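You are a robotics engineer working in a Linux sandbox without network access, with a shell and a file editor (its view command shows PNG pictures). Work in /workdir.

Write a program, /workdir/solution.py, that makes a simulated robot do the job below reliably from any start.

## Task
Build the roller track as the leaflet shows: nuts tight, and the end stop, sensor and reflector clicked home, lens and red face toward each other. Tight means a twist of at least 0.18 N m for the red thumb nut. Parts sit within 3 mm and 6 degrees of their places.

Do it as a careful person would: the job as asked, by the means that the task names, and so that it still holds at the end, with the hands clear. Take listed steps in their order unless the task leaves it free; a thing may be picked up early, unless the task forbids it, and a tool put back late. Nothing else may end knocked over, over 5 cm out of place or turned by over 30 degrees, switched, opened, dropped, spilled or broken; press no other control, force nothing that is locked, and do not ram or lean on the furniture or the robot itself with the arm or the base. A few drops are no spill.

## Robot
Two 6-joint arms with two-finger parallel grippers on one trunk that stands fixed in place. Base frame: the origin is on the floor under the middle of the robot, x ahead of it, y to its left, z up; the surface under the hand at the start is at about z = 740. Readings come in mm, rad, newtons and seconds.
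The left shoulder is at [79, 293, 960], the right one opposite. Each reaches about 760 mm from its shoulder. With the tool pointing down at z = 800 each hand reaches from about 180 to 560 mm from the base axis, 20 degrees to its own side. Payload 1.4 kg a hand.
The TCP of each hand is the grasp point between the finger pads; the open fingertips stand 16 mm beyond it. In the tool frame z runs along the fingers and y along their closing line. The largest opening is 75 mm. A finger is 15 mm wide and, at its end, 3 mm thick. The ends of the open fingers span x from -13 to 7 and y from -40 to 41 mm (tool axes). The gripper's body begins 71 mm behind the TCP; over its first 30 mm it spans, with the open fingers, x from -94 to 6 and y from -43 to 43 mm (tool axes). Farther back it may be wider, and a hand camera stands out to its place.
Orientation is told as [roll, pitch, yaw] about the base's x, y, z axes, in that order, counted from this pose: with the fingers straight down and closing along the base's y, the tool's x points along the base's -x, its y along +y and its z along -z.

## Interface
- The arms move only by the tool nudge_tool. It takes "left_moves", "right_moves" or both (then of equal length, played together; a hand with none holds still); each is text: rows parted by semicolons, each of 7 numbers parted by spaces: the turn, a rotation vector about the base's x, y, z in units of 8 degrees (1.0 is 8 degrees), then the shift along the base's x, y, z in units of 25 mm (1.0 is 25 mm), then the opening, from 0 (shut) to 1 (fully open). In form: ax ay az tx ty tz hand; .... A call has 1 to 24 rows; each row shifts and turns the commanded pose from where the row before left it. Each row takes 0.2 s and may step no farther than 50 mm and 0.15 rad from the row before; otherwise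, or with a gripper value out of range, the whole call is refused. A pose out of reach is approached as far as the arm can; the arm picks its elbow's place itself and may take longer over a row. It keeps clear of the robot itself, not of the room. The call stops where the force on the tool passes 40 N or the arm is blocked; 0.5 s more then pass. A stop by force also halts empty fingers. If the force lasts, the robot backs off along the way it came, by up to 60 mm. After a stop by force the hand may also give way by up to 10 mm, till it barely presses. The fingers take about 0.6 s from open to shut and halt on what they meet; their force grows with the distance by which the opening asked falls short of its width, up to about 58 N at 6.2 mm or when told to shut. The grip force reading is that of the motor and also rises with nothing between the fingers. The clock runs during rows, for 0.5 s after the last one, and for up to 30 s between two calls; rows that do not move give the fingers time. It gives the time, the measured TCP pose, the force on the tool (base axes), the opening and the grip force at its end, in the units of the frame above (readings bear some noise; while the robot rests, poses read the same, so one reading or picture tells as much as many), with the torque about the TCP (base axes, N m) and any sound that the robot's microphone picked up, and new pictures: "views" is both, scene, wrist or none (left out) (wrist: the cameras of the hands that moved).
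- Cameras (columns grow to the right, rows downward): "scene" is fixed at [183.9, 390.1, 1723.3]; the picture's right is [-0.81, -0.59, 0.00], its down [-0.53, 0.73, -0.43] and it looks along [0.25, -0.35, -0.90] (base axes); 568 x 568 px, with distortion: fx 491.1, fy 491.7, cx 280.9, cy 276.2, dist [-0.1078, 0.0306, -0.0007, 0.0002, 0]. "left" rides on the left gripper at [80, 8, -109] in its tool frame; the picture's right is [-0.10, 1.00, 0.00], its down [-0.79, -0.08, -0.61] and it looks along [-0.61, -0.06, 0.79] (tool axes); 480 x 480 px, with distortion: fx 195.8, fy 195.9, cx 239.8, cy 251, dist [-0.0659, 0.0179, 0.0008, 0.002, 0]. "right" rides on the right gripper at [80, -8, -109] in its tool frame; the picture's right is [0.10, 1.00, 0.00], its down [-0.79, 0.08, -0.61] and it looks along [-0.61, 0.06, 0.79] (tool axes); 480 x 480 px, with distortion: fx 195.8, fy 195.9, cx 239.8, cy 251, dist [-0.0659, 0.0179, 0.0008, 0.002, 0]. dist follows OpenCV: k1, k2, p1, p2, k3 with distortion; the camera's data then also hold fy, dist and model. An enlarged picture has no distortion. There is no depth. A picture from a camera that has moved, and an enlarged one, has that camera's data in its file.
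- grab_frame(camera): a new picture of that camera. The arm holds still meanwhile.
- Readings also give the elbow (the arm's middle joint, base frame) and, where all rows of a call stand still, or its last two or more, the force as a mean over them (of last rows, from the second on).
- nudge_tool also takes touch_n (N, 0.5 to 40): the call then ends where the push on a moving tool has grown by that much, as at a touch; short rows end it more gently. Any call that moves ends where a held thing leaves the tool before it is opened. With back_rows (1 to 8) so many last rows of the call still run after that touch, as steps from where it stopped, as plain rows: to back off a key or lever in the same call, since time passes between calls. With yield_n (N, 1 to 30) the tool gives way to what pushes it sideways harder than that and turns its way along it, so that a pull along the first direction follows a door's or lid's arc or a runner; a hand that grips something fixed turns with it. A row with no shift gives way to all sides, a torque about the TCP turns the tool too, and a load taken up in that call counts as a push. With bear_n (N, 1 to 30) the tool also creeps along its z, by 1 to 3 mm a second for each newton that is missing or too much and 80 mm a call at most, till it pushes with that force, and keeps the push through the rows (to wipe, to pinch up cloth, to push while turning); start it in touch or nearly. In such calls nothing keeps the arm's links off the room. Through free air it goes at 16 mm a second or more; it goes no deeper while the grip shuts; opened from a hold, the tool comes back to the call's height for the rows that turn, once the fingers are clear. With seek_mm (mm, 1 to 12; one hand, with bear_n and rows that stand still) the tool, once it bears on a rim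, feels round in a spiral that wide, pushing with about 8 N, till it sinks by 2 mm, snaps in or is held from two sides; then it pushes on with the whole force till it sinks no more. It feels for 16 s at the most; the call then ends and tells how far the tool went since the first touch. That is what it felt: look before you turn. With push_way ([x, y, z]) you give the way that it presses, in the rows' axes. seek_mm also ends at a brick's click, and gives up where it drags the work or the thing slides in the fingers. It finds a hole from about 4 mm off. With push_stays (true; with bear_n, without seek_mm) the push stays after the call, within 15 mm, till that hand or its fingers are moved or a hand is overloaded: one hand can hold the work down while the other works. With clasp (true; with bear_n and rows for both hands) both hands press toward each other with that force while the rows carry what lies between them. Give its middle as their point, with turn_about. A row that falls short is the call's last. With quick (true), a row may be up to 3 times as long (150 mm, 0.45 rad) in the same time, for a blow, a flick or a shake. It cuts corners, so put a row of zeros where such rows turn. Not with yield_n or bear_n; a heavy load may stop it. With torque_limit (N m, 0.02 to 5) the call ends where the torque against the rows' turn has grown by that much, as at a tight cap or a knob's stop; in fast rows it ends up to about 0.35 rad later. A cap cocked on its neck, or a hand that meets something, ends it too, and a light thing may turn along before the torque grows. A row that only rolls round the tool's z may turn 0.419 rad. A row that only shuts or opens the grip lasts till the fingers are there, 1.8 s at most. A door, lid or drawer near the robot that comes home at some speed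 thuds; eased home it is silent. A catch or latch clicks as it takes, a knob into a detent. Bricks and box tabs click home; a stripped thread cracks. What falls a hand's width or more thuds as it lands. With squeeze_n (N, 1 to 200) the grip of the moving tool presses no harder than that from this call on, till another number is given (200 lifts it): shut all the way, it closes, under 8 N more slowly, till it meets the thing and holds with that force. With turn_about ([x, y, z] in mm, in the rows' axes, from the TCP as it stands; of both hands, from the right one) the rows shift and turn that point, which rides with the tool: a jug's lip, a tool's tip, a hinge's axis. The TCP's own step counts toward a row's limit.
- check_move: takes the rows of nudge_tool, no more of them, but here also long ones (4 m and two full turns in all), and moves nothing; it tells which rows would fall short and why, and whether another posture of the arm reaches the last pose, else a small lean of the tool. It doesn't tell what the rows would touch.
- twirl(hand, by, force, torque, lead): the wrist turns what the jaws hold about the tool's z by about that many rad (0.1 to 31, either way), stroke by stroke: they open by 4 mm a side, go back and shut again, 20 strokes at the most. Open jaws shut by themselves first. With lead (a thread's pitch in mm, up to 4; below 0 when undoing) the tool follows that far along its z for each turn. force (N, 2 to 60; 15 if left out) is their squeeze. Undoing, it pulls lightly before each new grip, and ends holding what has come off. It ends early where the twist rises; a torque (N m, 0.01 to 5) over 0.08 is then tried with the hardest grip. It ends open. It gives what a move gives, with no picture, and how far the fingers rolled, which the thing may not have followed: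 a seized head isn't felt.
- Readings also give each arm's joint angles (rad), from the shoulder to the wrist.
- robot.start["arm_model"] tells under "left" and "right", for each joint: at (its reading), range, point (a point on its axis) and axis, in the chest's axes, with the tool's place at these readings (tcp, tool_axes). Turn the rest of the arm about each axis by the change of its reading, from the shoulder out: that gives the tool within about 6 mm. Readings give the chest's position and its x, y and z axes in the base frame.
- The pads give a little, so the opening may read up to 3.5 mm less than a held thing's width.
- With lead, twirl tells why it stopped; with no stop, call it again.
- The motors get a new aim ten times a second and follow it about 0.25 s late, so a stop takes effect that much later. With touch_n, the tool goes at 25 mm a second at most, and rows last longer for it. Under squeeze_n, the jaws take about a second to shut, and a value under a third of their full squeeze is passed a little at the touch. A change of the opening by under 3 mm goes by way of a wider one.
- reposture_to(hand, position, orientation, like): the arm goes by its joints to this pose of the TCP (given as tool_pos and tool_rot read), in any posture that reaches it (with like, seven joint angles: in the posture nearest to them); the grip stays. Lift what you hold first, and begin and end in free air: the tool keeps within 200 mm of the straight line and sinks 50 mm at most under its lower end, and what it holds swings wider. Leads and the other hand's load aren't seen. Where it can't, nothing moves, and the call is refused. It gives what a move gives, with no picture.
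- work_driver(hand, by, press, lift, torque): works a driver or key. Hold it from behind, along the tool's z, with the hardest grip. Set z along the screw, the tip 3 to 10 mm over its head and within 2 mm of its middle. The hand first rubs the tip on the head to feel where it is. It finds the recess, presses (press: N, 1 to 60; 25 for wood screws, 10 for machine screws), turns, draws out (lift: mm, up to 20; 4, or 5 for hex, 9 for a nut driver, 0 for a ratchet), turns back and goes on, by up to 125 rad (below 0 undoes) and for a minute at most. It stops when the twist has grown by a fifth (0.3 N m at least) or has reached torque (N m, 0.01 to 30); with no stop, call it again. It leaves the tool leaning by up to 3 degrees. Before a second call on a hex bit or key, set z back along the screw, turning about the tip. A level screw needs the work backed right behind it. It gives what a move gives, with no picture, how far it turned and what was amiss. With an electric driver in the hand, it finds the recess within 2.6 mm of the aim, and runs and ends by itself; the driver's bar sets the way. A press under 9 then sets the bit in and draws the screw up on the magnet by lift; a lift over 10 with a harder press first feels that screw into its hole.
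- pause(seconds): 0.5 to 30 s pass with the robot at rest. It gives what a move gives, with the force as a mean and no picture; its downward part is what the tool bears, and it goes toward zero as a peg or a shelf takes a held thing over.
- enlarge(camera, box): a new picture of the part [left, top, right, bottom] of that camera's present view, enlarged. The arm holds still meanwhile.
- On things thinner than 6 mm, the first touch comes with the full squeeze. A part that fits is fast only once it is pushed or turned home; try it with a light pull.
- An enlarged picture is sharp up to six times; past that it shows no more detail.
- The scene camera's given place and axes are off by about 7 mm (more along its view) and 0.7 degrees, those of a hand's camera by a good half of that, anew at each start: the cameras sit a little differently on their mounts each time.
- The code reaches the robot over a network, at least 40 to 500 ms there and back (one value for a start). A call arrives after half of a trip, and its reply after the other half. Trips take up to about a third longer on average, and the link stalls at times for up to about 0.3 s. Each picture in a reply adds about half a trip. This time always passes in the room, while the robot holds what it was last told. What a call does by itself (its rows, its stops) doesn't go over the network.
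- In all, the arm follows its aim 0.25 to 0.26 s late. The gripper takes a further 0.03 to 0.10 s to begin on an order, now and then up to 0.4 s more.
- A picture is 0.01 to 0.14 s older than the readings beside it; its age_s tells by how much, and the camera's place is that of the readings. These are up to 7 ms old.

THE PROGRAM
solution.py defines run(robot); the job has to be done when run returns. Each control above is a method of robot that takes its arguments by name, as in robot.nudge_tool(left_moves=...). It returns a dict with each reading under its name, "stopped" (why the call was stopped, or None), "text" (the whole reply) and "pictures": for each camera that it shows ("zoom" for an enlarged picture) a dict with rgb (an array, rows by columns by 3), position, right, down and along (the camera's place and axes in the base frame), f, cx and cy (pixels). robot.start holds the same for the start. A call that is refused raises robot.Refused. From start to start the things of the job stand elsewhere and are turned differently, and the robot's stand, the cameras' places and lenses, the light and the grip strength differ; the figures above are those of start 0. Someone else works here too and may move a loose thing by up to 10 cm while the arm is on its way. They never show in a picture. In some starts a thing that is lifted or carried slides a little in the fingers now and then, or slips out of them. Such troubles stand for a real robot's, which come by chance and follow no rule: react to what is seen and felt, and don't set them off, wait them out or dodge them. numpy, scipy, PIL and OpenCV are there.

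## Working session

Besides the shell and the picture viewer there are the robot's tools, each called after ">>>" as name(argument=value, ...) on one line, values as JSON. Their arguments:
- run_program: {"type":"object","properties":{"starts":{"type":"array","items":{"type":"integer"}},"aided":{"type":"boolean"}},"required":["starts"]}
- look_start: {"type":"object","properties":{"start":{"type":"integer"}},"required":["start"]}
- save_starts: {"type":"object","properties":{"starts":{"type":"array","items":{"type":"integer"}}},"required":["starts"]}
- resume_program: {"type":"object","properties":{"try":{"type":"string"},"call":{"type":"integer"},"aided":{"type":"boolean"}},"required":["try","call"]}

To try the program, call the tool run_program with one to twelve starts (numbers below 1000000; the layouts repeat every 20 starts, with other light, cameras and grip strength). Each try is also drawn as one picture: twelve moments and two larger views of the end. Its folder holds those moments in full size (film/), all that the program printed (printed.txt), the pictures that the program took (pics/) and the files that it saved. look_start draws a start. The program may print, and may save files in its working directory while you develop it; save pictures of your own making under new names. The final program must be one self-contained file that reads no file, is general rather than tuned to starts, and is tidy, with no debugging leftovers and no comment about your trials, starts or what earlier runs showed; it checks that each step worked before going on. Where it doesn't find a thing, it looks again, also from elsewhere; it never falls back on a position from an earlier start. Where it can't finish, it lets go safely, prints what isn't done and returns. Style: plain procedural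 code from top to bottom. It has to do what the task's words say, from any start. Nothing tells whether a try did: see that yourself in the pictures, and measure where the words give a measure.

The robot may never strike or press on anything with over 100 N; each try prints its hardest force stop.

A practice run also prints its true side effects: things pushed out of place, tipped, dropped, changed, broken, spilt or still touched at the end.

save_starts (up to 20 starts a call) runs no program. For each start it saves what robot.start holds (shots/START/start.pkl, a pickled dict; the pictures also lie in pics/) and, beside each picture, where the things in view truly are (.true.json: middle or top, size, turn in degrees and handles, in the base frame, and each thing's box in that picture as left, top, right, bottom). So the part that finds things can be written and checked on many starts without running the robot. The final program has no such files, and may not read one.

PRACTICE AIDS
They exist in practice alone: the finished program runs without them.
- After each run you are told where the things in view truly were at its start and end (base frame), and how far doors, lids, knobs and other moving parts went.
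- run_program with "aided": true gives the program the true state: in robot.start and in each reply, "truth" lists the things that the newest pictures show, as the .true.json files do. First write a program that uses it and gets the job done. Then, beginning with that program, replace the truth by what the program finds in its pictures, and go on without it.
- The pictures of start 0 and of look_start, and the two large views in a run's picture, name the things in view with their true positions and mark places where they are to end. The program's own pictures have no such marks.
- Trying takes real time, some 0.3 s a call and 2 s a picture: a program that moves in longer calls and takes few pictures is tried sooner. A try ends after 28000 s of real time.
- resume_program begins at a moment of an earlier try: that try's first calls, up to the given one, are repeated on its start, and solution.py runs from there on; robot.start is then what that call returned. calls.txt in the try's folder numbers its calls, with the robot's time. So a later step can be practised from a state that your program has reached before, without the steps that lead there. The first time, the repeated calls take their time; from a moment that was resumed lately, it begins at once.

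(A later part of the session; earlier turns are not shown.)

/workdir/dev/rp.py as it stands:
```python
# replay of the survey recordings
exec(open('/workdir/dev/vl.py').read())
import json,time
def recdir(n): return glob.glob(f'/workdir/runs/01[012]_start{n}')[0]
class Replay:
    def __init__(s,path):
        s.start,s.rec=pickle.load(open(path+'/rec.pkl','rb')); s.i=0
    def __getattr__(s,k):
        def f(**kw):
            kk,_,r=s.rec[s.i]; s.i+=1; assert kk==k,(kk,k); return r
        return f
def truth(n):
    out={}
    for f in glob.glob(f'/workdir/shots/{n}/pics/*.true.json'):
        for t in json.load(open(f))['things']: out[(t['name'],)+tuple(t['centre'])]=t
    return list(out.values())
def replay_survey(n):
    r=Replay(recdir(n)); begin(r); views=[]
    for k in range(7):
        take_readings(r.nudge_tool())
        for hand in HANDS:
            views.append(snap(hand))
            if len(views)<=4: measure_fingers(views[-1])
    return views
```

```bash
cd /workdir && cat src/k_steps.py; cat dev/s4.py; cat mk.sh lg.sh
```

```text
# ---------------------------------------------------------------- the leaflet's steps

HOLES, PINS, FOOT = [(x, 0, 0) for x in both(STUD_X)], [(x, 0, 0) for x in both(STUD_Y)], [(0, 0, 0)]
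RAIL_TOP = PLATE_TOP + RAIL_HEIGHT
STRIP_TOP = RAIL_TOP + STRIP_HEIGHT
POST_DEPTH = SOCKET_TOP - PLATE_TOP
SEATED = (0.5, 0.5, 0.3, 0.004, 0.004, 0.004)

# For each kind: the points of it that have to meet their places, the height at which they go in, and how well to aim.
ENTRIES = {'rail': (HOLES, STUD_TOP - PLATE_TOP, 1.2), 'strip': (HOLES, STUD_TOP - RAIL_TOP, 1.2),
           'steel': (PINS, 15.5, 1.3), 'orange': (PINS, 15.5, 1.3), 'nut': (FOOT, STUD_TOP - STRIP_TOP, 1.0),
           'stop': ([(x, 0, 0) for x in both(25)], POST_DEPTH, 1.0), 'sensor': (FOOT, POST_DEPTH, 1.0), 'reflector': (FOOT, POST_DEPTH, 1.0)}
SEARCH = ((0, 0), (0, 0), (-1.3, 0), (1.3, 0), (0, -1.3), (0, 1.3), (-2.6, 0), (2.6, 0), (-4, 0), (4, 0))

NUT_GRIP = make_grip((0, 0, 9.5), 0, 15, 10, 25.4)['held']
NUT_SQUEEZE, NUT_OPENING = 40, 42
FREE_RUN, LONGEST_RUN = 5.3 * 360, 10 * 360
TIGHT = 0.36    # N m as read: the asked twist and the most that the joints' friction adds


def height_of(name, place):
    """How high the highest of a thing's meeting points is above its place."""
    return misses(name, place, ENTRIES[kind_of(name)][0])[:, 2].max()


def enter(hand, place):
    """Lowers the held thing until it has gone into its place; where it stays on the rim, tries again a little aside."""
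    name = arms[hand]['holds']
    points, entry, tolerance = ENTRIES[kind_of(name)]
    across = unit(relative(hand, 'plate')[:3, 1] * (1, 1, 0))
    for ahead, aside in SEARCH:
        aim = shift(*ahead * np.cross(UP, across) + aside * across) @ place
        line_up(hand, aim, points, entry + 4, tolerance)
        slide(hand, tool_for(hand, where('plate') @ aim, entry - 6), 3, force=-2 * UP)
        look_at_held(hand, *landmarks())
        note('pressed', name, misses(name, place, points), (ahead, aside))
        if height_of(name, place) < entry - 3.5:
            return
        slide(hand, shift(0, 0, entry + 6 - height_of(name, place)) @ where(hand), 6)
    raise Trouble(f'the {name} does not go in')


def push_home(hand, place):
    name = arms[hand]['holds']
    if height_of(name, place) > 20:
        slide(hand, tool_for(hand, where('plate') @ place, 8), 6, force=-1 * UP)
    for force in (3, 6, 10):
        slide(hand, tool_for(hand, where('plate') @ place), 4, force=-force * UP)
        look_at_held(hand, *landmarks())
        note('home', name, force, misses(name, place, ENTRIES[kind_of(name)][0]))
        if height_of(name, place) < 2:
            return
    raise Trouble(f'the {name} does not go home')


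def click_home(hand, place):
    name = arms[hand]['holds']
    session['clicked'] = False
    for force in (6, 12, 18, 24, 30):
        slide(hand, tool_for(hand, where('plate') @ place), 4, force=-force * UP, point=where(name)[:3, 3])
        look_at_held(hand, *landmarks())
        note('home', name, force, misses(name, place, ENTRIES[kind_of(name)][0]), arms[hand]['force'], session['clicked'])
        if session['clicked']:
            return
    raise Trouble(f'the {name} does not click')


def turning_range(hand, name):
    """The longest run of headings, clockwise, through which a hand can turn a nut."""
    inward = toward_shoulder(hand, where(name))
    headings = np.degrees(np.arctan2(-inward[1], -inward[0])) + np.arange(125, -126, -2.5)
    easy = strain(hand, shift(*where(name)[:3, 3]) @ np.array([rot_z(heading) for heading in headings]) @ NUT_GRIP) < 2.9
    runs = np.split(headings, np.nonzero(np.diff(easy))[0] + 1)[int(not easy[0])::2]
    return max(runs, key=len, default=headings[:0])


def tighten(name, place):
    """Turns a nut down stroke by stroke until the twist stays high; the grip slips before the thread could strip."""
    def seat(heading):
        return shift(*(where('plate') @ place)[:3, 3] + max(0, height_of(name, place)) * UP) @ rot_z(heading) @ NUT_GRIP

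    def turn(start, end, pushes=None):
        headings = np.linspace(start, end, int(abs(end - start) / 8) + 2)[1:]
        follow({hand: [joints_for(hand, seat(heading)) for heading in headings]}, pushes=pushes, rate=0.36)

    hand = max(HANDS, key=lambda hand: (len(turning_range(hand, name)), -reach_of(hand, where(name)[:3, 3])))
    headings = turning_range(hand, name)
    if len(headings) < 20:
        raise Trouble(f'the {name} is out of reach')
    first, last, firm = headings[0], headings[-1], 0
    note('tighten', name, hand, first, last)
    travel(hand, raised(hand, seat(first), 22), NUT_OPENING)
    while firm < 2:
        doubt(name, (0, 0, 0.5, 0, 0, 0))
        if look(hand, *landmarks(), name) is False or session['turned'][name] > LONGEST_RUN:
            raise Trouble(f'the {name} does not run down the stud')
        if np.linalg.norm(gap(seat(first), where(hand))[:3]) > 8:
            slide(hand, seat(first), 8)
        settle(hand, seat(first), [(0, 0, 10)], 2.2, upright=1, tries=2)
        set_fingers({hand: 0}, squeeze_n=NUT_SQUEEZE)
        if abs(arms[hand]['width'] - 24.5) > 2.5:
            raise Trouble(f'the fingers missed the {name}')
        heading = first
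        while heading > last + 5 and firm < 2:
            step = min(heading - last, 12 if firm else max(35, FREE_RUN - session['turned'][name]))
            turn(heading, heading - step, {hand: push_for(hand, -UP * (session['turned'][name] < 360))})
            heading -= step
            session['turned'][name] += step
            firm = firm + 1 if arms[hand]['twist'] > TIGHT else 0
            note('turned', name, session['turned'][name], arms[hand]['twist'], height_of(name, place), arms[hand]['width'], gap(where(hand), seat(heading)))
        if firm:
            relax([hand])
        set_fingers({hand: NUT_OPENING})
        if firm < 2:
            turn(heading, first)
    slide(hand, raised(hand, where(hand), 40), 10)
    doubt(name, (0, 0, 1, 0, 0, 0))
    look(hand, *landmarks(), name)
    note('TIGHT', name, misses(name, place, FOOT))
    if height_of(name, place) > 2.5:
        raise Trouble(f'the {name} sticks before it is down')
    put(name, 'plate', place, SEATED)


def confirm(hand, name, place, rise):
    """Looks, if need be from elsewhere, whether a thing sits in its place or by rise above it."""
    for height in (0, 30):
        if height:
            slide(hand, raised(hand, where(hand), height))
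        seen = look(hand, *landmarks(), name)
        note('FITTED', name, seen, misses(name, place, ENTRIES[kind_of(name)][0]))
        if seen and np.abs(misses(name, place, ENTRIES[kind_of(name)][0]) - rise * UP).max() < 3:
            return
    if seen is False:
        find_again(hand, name)
    if seen is not None:
        raise Trouble(f'the {name} has not stayed in its place')


def fit_part(name, places):
    """Fetches a part and fits it in one of its places, which are all as good as each other."""
    kind = kind_of(name)
    entry = ENTRIES[kind][1]
    hand = fetch(name, places, entry + 10)
    place = min(places, key=lambda place: strain(hand, tool_for(hand, where('plate') @ place)))
    travel(hand, raised(hand, tool_for(hand, where('plate') @ place, entry), 22))
    doubt('plate', (0.2, 0.2, 0, 0, 0, 0.001))
    look_at_held(hand, *landmarks())
    checkpoint(name + ' held')
    enter(hand, place)
    if kind != 'nut':
        (click_home if kind in ('stop', 'sensor', 'reflector') else push_home)(hand, place)
    let_go(hand, 'plate')
    rise = 6 * (kind == 'nut')
    confirm(hand, name, place, rise)
    put(name, 'plate', shift(0, 0, rise) @ place, SEATED)


def leaflet():
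    """The parts in the leaflet's order: each one's kind and its places in the plate's frame."""
    def places(x, y, z, turns):
        return [shift(x, y, z) @ rot_z(turn) for turn in turns]

    steps = [('rail', places(0, y, PLATE_TOP, (0, 180))) for y in (STUD_Y, -STUD_Y)]
    steps += [('steel', places(NOTCHES[k], 0, 39.5, both(90))) for k in (5, 3, 2, 1, 0)]
    steps += [('orange', places(NOTCHES[k], 0, 39.5, both(90))) for k in (6, 4)]
    steps += [('strip', places(0, y, RAIL_TOP, (0, 180))) for y in (STUD_Y, -STUD_Y)]
    steps += [('nut', places(x, y, STRIP_TOP, range(0, 360, 15))) for x, y in STUDS]
    return steps + [('stop', places(SLOT_X, 0, PLATE_TOP, both(90))), ('sensor', places(SOCKET_X, -SOCKET_Y, PLATE_TOP, [90])),
                    ('reflector', places(SOCKET_X, SOCKET_Y, PLATE_TOP, [-90]))]


def next_part(kind, place):
    """The part of a kind to take next: one that a hand holds, or else one that is near at hand and near its place."""
    def effort(name):
        point = where(name)[:3, 3]
        return -1 if frames[name]['parent'] in HANDS else reach_to(point) + 0.5 * np.linalg.norm(point - (where('plate') @ place)[:3, 3])

    return min((name for name in things(kind) if name not in session['fitted']), key=effort)


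def recover():
    """Brings the hands into free air after a trouble, and finds what has slipped out of them."""
    for hand in HANDS:
        name = arms[hand]['holds']
        lost = name and has_slipped_out(hand)
        if where(hand)[2, 3] < TABLE + TRAVEL_HEIGHT:
            relax([hand])
            if not name and arms[hand]['opening'] < arms[hand]['width'] - 3:
                set_fingers({hand: arms[hand]['width'] + 12})
            slide(hand, raised(hand, where(hand), 30), 8)
        if lost:
            carry(hand, None)
            lay(name, shift(*where(name)[:2, 3]) @ rot_z(yaw_of(where(name))))
            find_again(hand, name)
        elif name:
            doubt(name, 2 * SLIDING)


def persist(step, *arguments):
    """Does a step, and does it again after a trouble."""
    for attempt in range(6):
        try:
            if attempt:
                recover()
            return step(*arguments)
        except Trouble as trouble:
            note('TROUBLE', trouble)
            if attempt == 5:
                raise


def build():
    for kind, places in leaflet()[len(session['fitted']):]:
        name = next_part(kind, places[0])
        persist(fit_part, name, places)
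        if kind == 'nut':
            session['turned'][name] = 0
            checkpoint(name + ' on')
            persist(tighten, name, places[0])
        session['fitted'].append(name)
        checkpoint(name + ' fitted')


def main(robot):
    begin(robot); find_everything()
    checkpoint('surveyed')
    persist(bring_plate)
    checkpoint('plate')
    build()
    say('ALL DONE')
def run(robot): dev_run(robot, main)
#!/bin/bash
cd /workdir && cat src/[a-z]_*.py dev/$1.py > solution.py && python -c "import ast;ast.parse(open('solution.py').read())" && python dev/undef.py solution.py
#!/bin/bash
# lg.sh RUN [from] [to]
awk -v a=${2:-0} -v b=${3:-99999} '!($1+0>0) || ($1>=a && $1<=b)' /workdir/runs/$1*/log.txt | grep -v -e '  arrive' -e '  fit' -e candidate -e ' held .* \[' -e '^  *[~^]' | sed "s/np.float64//g; s/, 'final.*}/}/; s/'//g" | cut -c1-${W:-200}
```

```bash
cd /workdir && ls runs | tail -20; find runs -name '*zoom*.json' | head -5; f=$(find runs -name '*zoom*.json' | head -1); cat $f; echo; ls $(dirname $f) | head -20; cat dev/ph.py; cat dev/t44.py; cat dev/ed.py; cat dev/pl.py
```

```text
015_start8
016_start2
017_start2
018_start2
019_start3
020_start5
021_start3
022_start3
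023_start3
024_start3
025_start3
026_start3
027_start3
028_start3
029_start0
029_start11
029_start16
029_start3
029_start5
029_start7
runs/015_start12/pics/034_zoom.json
runs/013_start12/pics/050_zoom.json
runs/013_start12/pics/066_zoom.json
runs/013_start12/pics/101_zoom.json
runs/013_start12/pics/070_zoom.json
{"position": [354.9, -221.3, 983.0], "right": [-0.939, -0.3422, -0.0341], "down": [-0.2908, 0.7372, 0.6099], "along": [-0.1836, 0.5826, -0.7917], "f": 1156.4, "cx": 233.6, "cy": 503.7, "age_s": 0.047}
000_left.json
000_left.png
000_right.json
000_right.png
000_scene.json
000_scene.png
002_left.json
002_left.png
003_right.json
003_right.png
006_left.json
006_left.png
007_right.json
007_right.png
009_left.json
009_left.png
010_right.json
010_right.png
013_left.json
013_left.png
# replay of a phase of a recorded run, from a checkpoint
exec(open('/workdir/dev/pl.py').read())
class Feeder:
    def __init__(s,run):
        s.run='/workdir/runs/'+run; s.rec={c:(k,kw,r) for c,k,kw,r in pickle.load(open(s.run+'/rec.pkl','rb'))}; s.map=picmap(s.run); s.call=0
        s.off=min(s.rec)-1 if False else 0
    def grab_frame(s,camera): return {'pictures':{camera:loadpic(s.run,s.map[s.call])}}
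    def enlarge(s,camera,box): return {'pictures':{'zoom':loadpic(s.run,s.map[s.call+1])}}
    def events(s,a,b):
        for c in range(a,b+1):
            if c not in s.rec: continue
            k,kw,r=s.rec[c]; s.call=c
            if k=='nudge_tool': take_readings(r)
            yield c,k,kw,r
def load_ck(run,n):
    f,a,s,calls=pickle.load(open(f'/workdir/runs/{run}/ck/{n}.pkl','rb'))
    frames.clear(); frames.update({k:{**v,'model':v['model'] if k=='table' else MODELS[kind_of(k)] if v['model'] else None} for k,v in f.items()})
    arms.update(a); session.update({'turned':{},**s}); session['robot']=Feeder(run); return session['robot']
def eul(T): return np.round(Rotation.from_matrix(T[:3,:3]).as_euler('xyz',degrees=True),2)
def draw(view,items,k=2,path=None):
    im=cv2.resize(view['rgb'].astype(np.uint8)[...,::-1],None,fx=k,fy=k,interpolation=cv2.INTER_CUBIC)
    for model,T,others,col in items:
        pts=edge_samples(view,model,T,others,3)[0]
        for x,y in np.round((project(view,apply(T,pts))+.5)*k-.5).astype(int):
            if 0<=x<im.shape[1] and 0<=y<im.shape[0]: im[y:y+2,x:x+2]=col
    if path: cv2.imwrite(path,im)
    return im
# offline dry run of the whole plan on the surveyed layouts
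exec(open('/workdir/dev/rp.py').read())
def load(n):
    f,a,s=pickle.load(open(f'/workdir/tmp/state{n}.pkl','rb')); frames.clear(); frames.update(f); arms.update(a); session.update(s)
    session.update(fitted=[],faced=set(),clicked=False)
    for arm in arms.values(): arm['weight']=0
    for k in things(): frames[k]['model']=MODELS[kind_of(k)]
def setpose(name,T): frames[name].update(parent='table',pose=inverse(where('table'))@T)
MSG=[]
def desc(hand,grip,T,how='held'):
    G=T@grip[how]; return f"{hand[0]}{grip['pitch']}{'t' if grip['width']==25.8 else ''}/{strain(hand,G):.1f}"
def take_up(hand,name,grip): MSG.append(f"{name}:"+desc(hand,grip,where(name),'taken')+('' if np.allclose(grip['taken'],grip['held']) else 'LEAN%.0f'%np.degrees(np.linalg.norm(gap(grip['taken'],grip['held'])[3:])))); arms[hand].update(holds=name,grip=grip)
def set_down(hand,pose):
    name=arms[hand]['holds']; arms[hand]['holds']=None; MSG.append('park(%.0f,%.0f,%.0f)%s;'%(*pose[:2,3],pose[2,3]-where('table')[2,3],desc(hand,arms[hand]['grip'],pose))); setpose(name,pose)
def drag(hand,name,tool,way,length):
    MSG.append('%s:drag%d@%.0f/%.1f;'%(name,length,np.degrees(np.arccos(-tool[2,2])),strain(hand,tool))); setpose(name,shift(*length*way)@where(name))
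def draw_plate(goal): setpose('plate',goal)
if __name__=='__main__':
  for n in map(int,sys.argv[1:]):
    load(n); t=time.time(); MSG.clear()
    try: bring_plate()
    except Trouble as e: MSG.append('!!!'+str(e)); setpose('plate',plate_goal())
    print('L',n,'plate',where('plate')[:2,3].round(),*[m for m in MSG if '!' in m or 'drag' in m],len(MSG)); worst=0
    for kind,places in leaflet():
        MSG.clear(); name=next_part(kind,places[0])
        try:
            hand=fetch(name,places,ENTRIES[kind][1]+10); grip=arms[hand]['grip']; arms[hand]['holds']=None
            place=min(places,key=lambda p:strain(hand,where('plate')@p@grip['held'])); MSG.append('-> '+desc(hand,grip,where('plate')@place))
            if not holdable(name,where('plate')@place,grip,'held'): MSG.append('!!!COLLIDES')
        except Trouble as e: MSG.append('!!!'+str(e)); place=places[0]
        frames[name].update(parent='plate',pose=place); session['fitted'].append(name)
        if kind=='nut' and max(len(turning_range(h,name)) for h in HANDS)<80: MSG.append('!range%d'%(2.5*max(len(turning_range(h,name)) for h in HANDS)))
        m=' '.join(MSG)
        if len(MSG)>5 or '!' in m or re.search(r'/(2.[3-9]|3\.)',m) or len(sys.argv)==2: print('    ',m)
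    print('     %.0f s'%(time.time()-t),flush=True)
def sub(path, old, new, count=1):
    path='/workdir/src/'+path+'.py' if '/' not in path else path
    s=open(path).read(); assert s.count(old)>=1, (path, old); assert count!=1 or s.count(old)==1, ('many',path,old); open(path,'w').write(s.replace(old,new))
def between(path, a, b, new):
    path='/workdir/src/'+path+'.py' if '/' not in path else path
    s=open(path).read(); i=s.index(a); j=s.index(b,i+1) if b else len(s); open(path,'w').write(s[:i]+new+s[j:])
exec(open('/workdir/dev/rp.py').read())
def picmap(run):
    calls=[(int(l.split()[0]),l.split()[3]) for l in open(run+'/calls.txt') if len(l.split())>3]
    c=[n for n,k in calls if k in('grab_frame','enlarge')]
    p=[os.path.basename(f)[:-4] for f in sorted(glob.glob(run+'/pics/*.png'),key=lambda f:int(os.path.basename(f).split('_')[0])) if not os.path.basename(f).startswith('000')]
    return dict(zip(c[-len(p):],p))
def loadpic(run,fn):
    p=json.load(open(f'{run}/pics/{fn}.json')); p['rgb']=cv2.imread(f'{run}/pics/{fn}.png')[...,::-1].copy(); return p
def cam_of(hand,p):
    T=told(p)@inverse(camera_mount(hand)); q=joints_for(hand,T)
    return forward(hand,q+arms[hand]['offsets'])@frames[hand+' camera']['pose'],forward(hand,q+arms[hand]['offsets'])
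```

```bash
cd /workdir && cat dev/t62.py; cat dev/rp.py; grep -h -e TROUBLE runs/029_start*/log.txt | cut -c1-150; df -h . | tail -1; free -m
```

```text
exec(open('/workdir/dev/ph.py').read())
def phase(run,ck,end,hand,name,place,setup=None,verbose=True):
    R=load_ck(run,ck); out=[]
    if setup: setup()
    pushed=False
    log={int(l.split()[0]) for l in open(R.run+'/log.txt') if ' pressed ' in l}
    for c,k,kw,r in R.events(ck+1,end):
        if k=='grab_frame':
            look_at_held(hand,*landmarks())
            if c in log: out.append(misses(name,place,ENTRIES[kind_of(name)][0]).ravel()); 
            if c in log and verbose: print(c,out[-1],relative(name,hand)[:3,3])
    for n in landmarks(): print('   ',n,frames[n]['pose'][:3,3],eul(frames[n]['pose']))
    return np.array(out)
def reseat():
    frames['plate']['pose']=shift(*frames['plate']['pose'][:2,3],0)@rot_z(yaw_of(frames['plate']['pose']))
    put('plate','table',frames['plate']['pose'],(2,2,0.1,0.001,0.001,0.01))
    for n in landmarks()[1:]:
        p=frames[n]['pose']; put(n,'plate',shift(0,62*np.sign(p[1,3]),12 if 'rail' in n else 46)@rot_z(180*round(yaw_of(p)/180)),(0.5,0.5,0.1,0.0005,0.0005,0.003))
if __name__=='__main__':
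    phase('029_start0',763,831,'right','nut 1',shift(-125,62,58),reseat)
    pl=shift(0,62,46)
    phase('029_start3',497,606,'right','strip 1',pl,reseat)
# replay of the survey recordings
exec(open('/workdir/dev/vl.py').read())
import json,time
def recdir(n): return glob.glob(f'/workdir/runs/01[012]_start{n}')[0]
class Replay:
        s.start,s.rec=pickle.load(open(path+'/rec.pkl','rb')); s.i=0
    def __getattr__(s,k):
        def f(**kw):
            kk,_,r=s.rec[s.i]; s.i+=1; assert kk==k,(kk,k); return r
        return f
def truth(n):
    out={}
    for f in glob.glob(f'/workdir/shots/{n}/pics/*.true.json'):
        for t in json.load(open(f))['things']: out[(t['name'],)+tuple(t['centre'])]=t
    return list(out.values())
def replay_survey(n):
    r=Replay(recdir(n)); begin(r); views=[]
    for k in range(7):
        take_readings(r.nudge_tool())
        for hand in HANDS:
            views.append(snap(hand))
            if len(views)<=4: measure_fingers(views[-1])
    return views
 102  169.0 TROUBLE the rail 2 has slipped out
 103  170.6 TROUBLE the arm did not get there: stopped in row 1 (left hand): the held thing left the tool; the commanded pose is now the measured one
 179  294.4 TROUBLE the steel 2 has not stayed in its place
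 234  392.7 TROUBLE the steel 1 has not stayed in its place
 372  617.0 TROUBLE the steel 5 does not go home
 411  669.4 TROUBLE the steel 5 has not stayed in its place
 504  816.1 TROUBLE the orange 2 has not stayed in its place
 655 1031.6 TROUBLE the strip 1 does not go in
 669 1050.3 TROUBLE the arm did not get there: stopped in row 5 (right hand): the force on the tool passed its limit at 40 N (the readings are from af
 694 1081.5 TROUBLE the strip 1 does not go home
 854 1333.8 TROUBLE the nut 1 has not stayed in its place
 874 1374.4 TROUBLE the nut 1 had moved
1064 1630.9 TROUBLE the nut 1 has not stayed in its place
1094 1715.5 TROUBLE the fingers missed the nut 1
1135 1775.4 TROUBLE the nut 1 has not stayed in its place
1207 1878.7 TROUBLE the nut 1 has not stayed in its place
  26   46.0 TROUBLE the sensor faces another way
 137  221.6 TROUBLE the rail 2 had moved
 142  227.8 TROUBLE the rail 2 had moved
 147  234.1 TROUBLE the rail 2 had moved
 152  240.3 TROUBLE the rail 2 had moved
 157  246.6 TROUBLE the rail 2 had moved
 162  252.9 TROUBLE the rail 2 had moved
 143  201.8 TROUBLE the steel 2 does not go home
 161  218.3 TROUBLE the steel 2 does not go home
 177  234.4 TROUBLE the steel 2 does not go home
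 191  249.9 TROUBLE the steel 2 does not go home
 255  319.9 TROUBLE the steel 2 does not go home
 452  577.3 TROUBLE the orange 2 has not stayed in its place
 554  720.9 TROUBLE the strip 1 does not go home
 647  806.1 TROUBLE the strip 1 does not go in
 723  879.8 TROUBLE the strip 1 does not go in
 747  903.7 TROUBLE the strip 1 does not go home
 869 1015.6 TROUBLE the strip 1 does not go in
 968 1108.4 TROUBLE the strip 1 does not go in
  93  151.4 TROUBLE the rail 1 had moved
 343  528.1 TROUBLE the orange 1 does not go home
 364  552.9 TROUBLE the orange 1 has not stayed in its place
 613  915.9 TROUBLE the strip 1 does not go home
 730 1041.0 TROUBLE the strip 1 does not go home
 859 1183.1 TROUBLE the strip 1 does not go in
 971 1302.9 TROUBLE the strip 1 does not go in
1097 1442.7 TROUBLE the strip 1 does not go in
1176 1531.8 TROUBLE the strip 1 does not go in
 345  474.9 TROUBLE the strip 2 does not go home
 474  595.3 TROUBLE the strip 2 does not go in
 703  920.5 TROUBLE the nut 3 had moved
 813 1096.8 TROUBLE the arm did not get there: stopped in row 4 (left hand): the held thing left the tool; the commanded pose is now the measured one
 824 1115.3 TROUBLE the arm did not get there: stopped in row 4 (left hand): the held thing left the tool; the commanded pose is now the measured one
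 836 1135.4 TROUBLE the arm did not get there: stopped in row 4 (left hand): the held thing left the tool; the commanded pose is now the measured one
1073 1532.0 TROUBLE the arm did not get there: stopped in row 4 (right hand): the held thing left the tool; the commanded pose is now the measured one
1085 1552.1 TROUBLE the arm did not get there: stopped in row 4 (right hand): the held thing left the tool; the commanded pose is now the measured one
1123 1602.7 TROUBLE the stop does not click
1144 1621.2 TROUBLE the stop does not click
1165 1639.1 TROUBLE the stop does not click
1183 1653.9 TROUBLE the stop does not click
1202 1669.7 TROUBLE the stop does not click
1222 1687.3 TROUBLE the stop does not click
  26   42.1 TROUBLE the sensor cannot be made out
 139  200.1 TROUBLE the rail 2 had moved
 171  256.1 TROUBLE the arm did not get there: stopped in row 6 (left hand): the force on the tool passed its limit at 40 N (the readings are from aft
 212  323.5 TROUBLE there is no way to fetch the rail 2
 214  329.4 TROUBLE there is no way to fetch the rail 2
 214  329.4 TROUBLE there is no way to fetch the rail 2
 214  329.4 TROUBLE there is no way to fetch the rail 2
/dev/vda        252G  3.7G   78G   5% /
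               total        used        free      shared  buff/cache   available
Mem:            3984         353        3654          13         200        3630
Swap:              0           0           0
```

```bash
cd /workdir && W=230 ./lg.sh 029_start5 790 875 | grep -v 'stops so far'; W=200 ./lg.sh 029_start5 1066 1125 | grep -v 'stops so far'
```

```text
 790 1062.3 turned nut 3 1943.0 0.09 1.9011966836883403 24.2 [0.71, -1.11, 0.47, -0.01, 0.01, 0.0]
 791 1063.7 turned nut 3 1978.0 0.09 1.9011966836883403 24.2 [0.42, -0.75, 0.49, -0.0, 0.01, -0.0]
 792 1065.1 turned nut 3 2013.0 0.09 1.9011966836883403 24.2 [-0.49, -0.19, 0.27, 0.0, 0.01, 0.01]
 793 1066.3 turned nut 3 2025.0 0.05 1.9011966836883403 24.2 [-1.21, -0.55, 0.31, 0.0, 0.01, 0.0]
 799 1075.7 turned nut 3 2060.0 0.02 1.0771475008702964 24.4 [1.17, -0.38, 1.31, -0.0, -0.01, 0.01]
 800 1077.1 turned nut 3 2095.0 0.03 1.0771475008702964 24.4 [1.44, -0.34, 1.04, -0.01, -0.01, 0.0]
 801 1078.5 turned nut 3 2130.0 0.1 1.0771475008702964 24.4 [1.58, -1.16, 1.46, -0.01, -0.0, 0.0]
 802 1079.9 turned nut 3 2165.0 0.09 1.0771475008702964 24.4 [1.05, -1.4, 0.6, -0.01, 0.01, 0.01]
 803 1081.4 turned nut 3 2200.0 0.16 1.0771475008702964 24.4 [0.12, -1.73, 0.88, -0.0, 0.02, 0.02]
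 804 1082.8 turned nut 3 2235.0 0.42 1.0771475008702964 24.4 [-2.13, -2.02, 0.43, -0.01, 0.03, 0.05]
 805 1084.0 turned nut 3 2247.0 0.33 1.0771475008702964 24.2 [-1.27, -0.33, 0.41, 0.0, 0.02, 0.03]
 810 1091.9 turned nut 3 2282.0 0.41 0.7736833189986783 24.4 [2.3, 0.67, 1.63, 0.0, -0.02, 0.04]
 811 1093.1 turned nut 3 2294.0 0.19 0.7736833189986783 24.2 [1.95, -0.29, 1.61, -0.0, -0.01, 0.03]
 812 1095.0 turned nut 3 2329.0 0.21 0.7736833189986783 23.9 [7.39, -1.37, 1.72, -0.01, -0.03, 0.04]
 813 1096.8 TROUBLE the arm did not get there: stopped in row 4 (left hand): the held thing left the tool; the commanded pose is now the measured one
 815 1099.8 tighten nut 3 left 88.19361769041711 -136.8063823095829
 821 1110.9 turned nut 3 2364.0 0.43 0.4993159897013584 24.4 [2.41, 1.15, 1.02, 0.0, -0.01, 0.04]
 822 1112.0 turned nut 3 2376.0 0.21 0.4993159897013584 24.2 [1.64, -0.15, 1.07, -0.0, -0.01, 0.02]
 823 1113.4 turned nut 3 2411.0 0.3 0.4993159897013584 23.9 [7.21, -1.11, 1.25, -0.01, -0.04, 0.04]
 824 1115.3 TROUBLE the arm did not get there: stopped in row 4 (left hand): the held thing left the tool; the commanded pose is now the measured one
 826 1118.3 tighten nut 3 left 88.19156616274158 -136.80843383725843
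 832 1129.6 turned nut 3 2446.0 0.38 0.3086258747704278 24.4 [2.2, 0.61, -0.43, 0.0, 0.0, 0.04]
 833 1130.8 turned nut 3 2458.0 0.28 0.3086258747704278 24.2 [0.99, -0.76, -0.55, -0.0, 0.01, 0.03]
 834 1132.1 turned nut 3 2493.0 0.31 0.3086258747704278 23.9 [7.6, -0.59, -0.26, -0.01, -0.02, 0.04]
 835 1134.0 turned nut 3 2528.0 0.01 0.3086258747704278 22.1 [11.18, -6.39, -0.23, -0.03, -0.04, 0.01]
 836 1135.4 TROUBLE the arm did not get there: stopped in row 4 (left hand): the held thing left the tool; the commanded pose is now the measured one
 838 1138.4 tighten nut 3 left 88.18663961825678 -136.81336038174322
 844 1150.3 turned nut 3 2563.0 0.51 0.24998580407259396 24.4 [-0.08, -1.9, -2.69, -0.01, 0.0, 0.05]
 845 1151.4 turned nut 3 2575.0 0.67 0.24998580407259396 24.4 [2.03, 0.32, -2.4, -0.01, -0.0, 0.07]
 849 1155.8 TIGHT nut 3 [[-0.02, 0.29, 0.45]]
 849 1155.8 CHECKPOINT nut 3 fitted resume at 848
 849 1155.8 take right nut 2 {pitch: 15, width: 25.4, opening: 37.4, loose: 37.4} [516.14, -335.92, 742.71] 0.01
 855 1167.9 miss nut 2 [0.65, -0.1, -0.15, 0.0, 0.0, -0.0]
 856 1169.1 width nut 2 23.9
 860 1174.6 CHECKPOINT nut 2 held resume at 859
 862 1176.5 line nut 2 16.0 [[-0.71, -0.01, 0.02]]
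 864 1179.0 pressed nut 2 [[-0.26, -1.27, 11.47]] (0, 0)
 869 1183.6 line nut 2 16.0 [[0.92, -2.37, -2.88]]
 872 1186.1 line nut 2 16.0 [[-0.19, 0.07, -2.29]]
 874 1188.1 pressed nut 2 [[-0.01, -0.33, 11.57]] (0, 0)
  File "solution.py", line 2212, in dev_run
    main(robot)
  File "solution.py", line 2221, in main
    build()
  File "solution.py", line 2129, in build
    persist(fit_part, name, places)
  File "solution.py", line 2119, in persist
    return step(*arguments)
  File "solution.py", line 2065, in fit_part
    (click_home if kind in (stop, sensor, reflector) else push_home)(hand, place)
  File "solution.py", line 1978, in click_home
    raise Trouble(fthe {name} does not click)
<run_path>.Trouble: the stop does not click

1066 1519.5 turned nut 4 2247.0 0.3 1.1250417596647821 24.4 [-0.72, -1.15, -0.91, -0.01, -0.0, 0.03]
1071 1528.6 turned nut 4 2282.0 0.38 0.9024357383939332 24.2 [-0.61, 3.77, 0.8, 0.01, -0.01, 0.05]
1072 1530.3 turned nut 4 2294.0 0.24 0.9024357383939332 23.7 [-0.05, 7.06, 0.81, 0.03, -0.01, 0.03]
1073 1532.0 TROUBLE the arm did not get there: stopped in row 4 (right hand): the held thing left the tool; the commanded pose is now the measured one
1075 1535.0 tighten nut 4 right 142.0004612545212 -82.9995387454788
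1080 1544.5 turned nut 4 2329.0 0.41 0.3057921589554553 24.2 [0.08, 3.02, -2.64, 0.01, 0.01, 0.05]
1081 1545.7 turned nut 4 2341.0 0.36 0.3057921589554553 24.4 [0.63, 3.84, -2.5, 0.01, -0.0, 0.03]
1082 1547.0 turned nut 4 2376.0 0.27 0.3057921589554553 24.2 [0.7, -0.01, -2.48, -0.02, 0.0, 0.03]
1083 1548.5 turned nut 4 2411.0 0.27 0.3057921589554553 23.9 [5.94, 2.61, -2.08, -0.0, -0.01, 0.03]
1084 1550.3 turned nut 4 2446.0 0.07 0.3057921589554553 22.1 [11.02, -0.24, -2.64, -0.01, -0.03, 0.0]
1085 1552.1 TROUBLE the arm did not get there: stopped in row 4 (right hand): the held thing left the tool; the commanded pose is now the measured one
1087 1555.1 tighten nut 4 right 142.00033608955033 -82.99966391044967
1093 1569.2 turned nut 4 2481.0 0.39 0.2597814940876333 24.2 [0.02, 0.99, 0.29, 0.0, -0.0, 0.04]
1094 1570.4 turned nut 4 2493.0 0.39 0.2597814940876333 24.4 [0.2, 3.25, 0.11, 0.01, -0.0, 0.04]
1098 1574.7 TIGHT nut 4 [[0.24, -0.56, 0.15]]
1098 1574.7 CHECKPOINT nut 4 fitted resume at 1097
1098 1574.7 take right stop {pitch: 0, width: 8, opening: 22.0, loose: 22} [413.48, -315.63, 748.34] 0.0
1103 1583.7 miss stop [0.2, 0.23, 0.58, 0.0, 0.0, 0.0]
1104 1584.9 width stop 7.0
1109 1592.4 CHECKPOINT stop held resume at 1108
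1111 1594.1 line stop 16.5 [[0.07, 0.13, -1.22], [-0.01, 0.13, -1.19]]
1113 1596.0 pressed stop [[0.59, -0.59, 1.38], [0.54, -0.59, 1.12]] (0, 0)
1114 1597.4 CALL nudge_tool {right_moves: 2} -> None | heard: snap [heard]
1115 1597.4 home stop 6 [[0.32, -0.3, 0.33], [0.31, -0.3, 0.21]] [2.8, 0.9, 5.2] False
1117 1598.7 home stop 12 [[0.32, -0.34, 0.31], [0.32, -0.34, 0.28]] [4.2, 1.4, 10.9] False
1119 1600.1 home stop 18 [[0.26, -0.28, 0.21], [0.25, -0.28, 0.12]] [-6.5, -1.6, 18.2] False
1121 1601.4 home stop 24 [[0.32, -0.32, 0.33], [0.33, -0.32, 0.26]] [0.8, 0.4, 21.7] False
1123 1602.7 home stop 30 [[0.19, -0.25, -0.14], [0.21, -0.25, -0.11]] [-3.0, -1.8, 29.3] False
1123 1602.7 TROUBLE the stop does not click
1125 1606.2 CALL nudge_tool {right_moves: 7} -> None | heard: pop [heard]
  File "solution.py", line 2212, in dev_run
    main(robot)
  File "solution.py", line 2221, in main
    build()
  File "solution.py", line 2129, in build
    persist(fit_part, name, places)
  File "solution.py", line 2119, in persist
    return step(*arguments)
  File "solution.py", line 2065, in fit_part
    (click_home if kind in (stop, sensor, reflector) else push_home)(hand, place)
  File "solution.py", line 1978, in click_home
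    raise Trouble(fthe {name} does not click)
<run_path>.Trouble: the stop does not click
```

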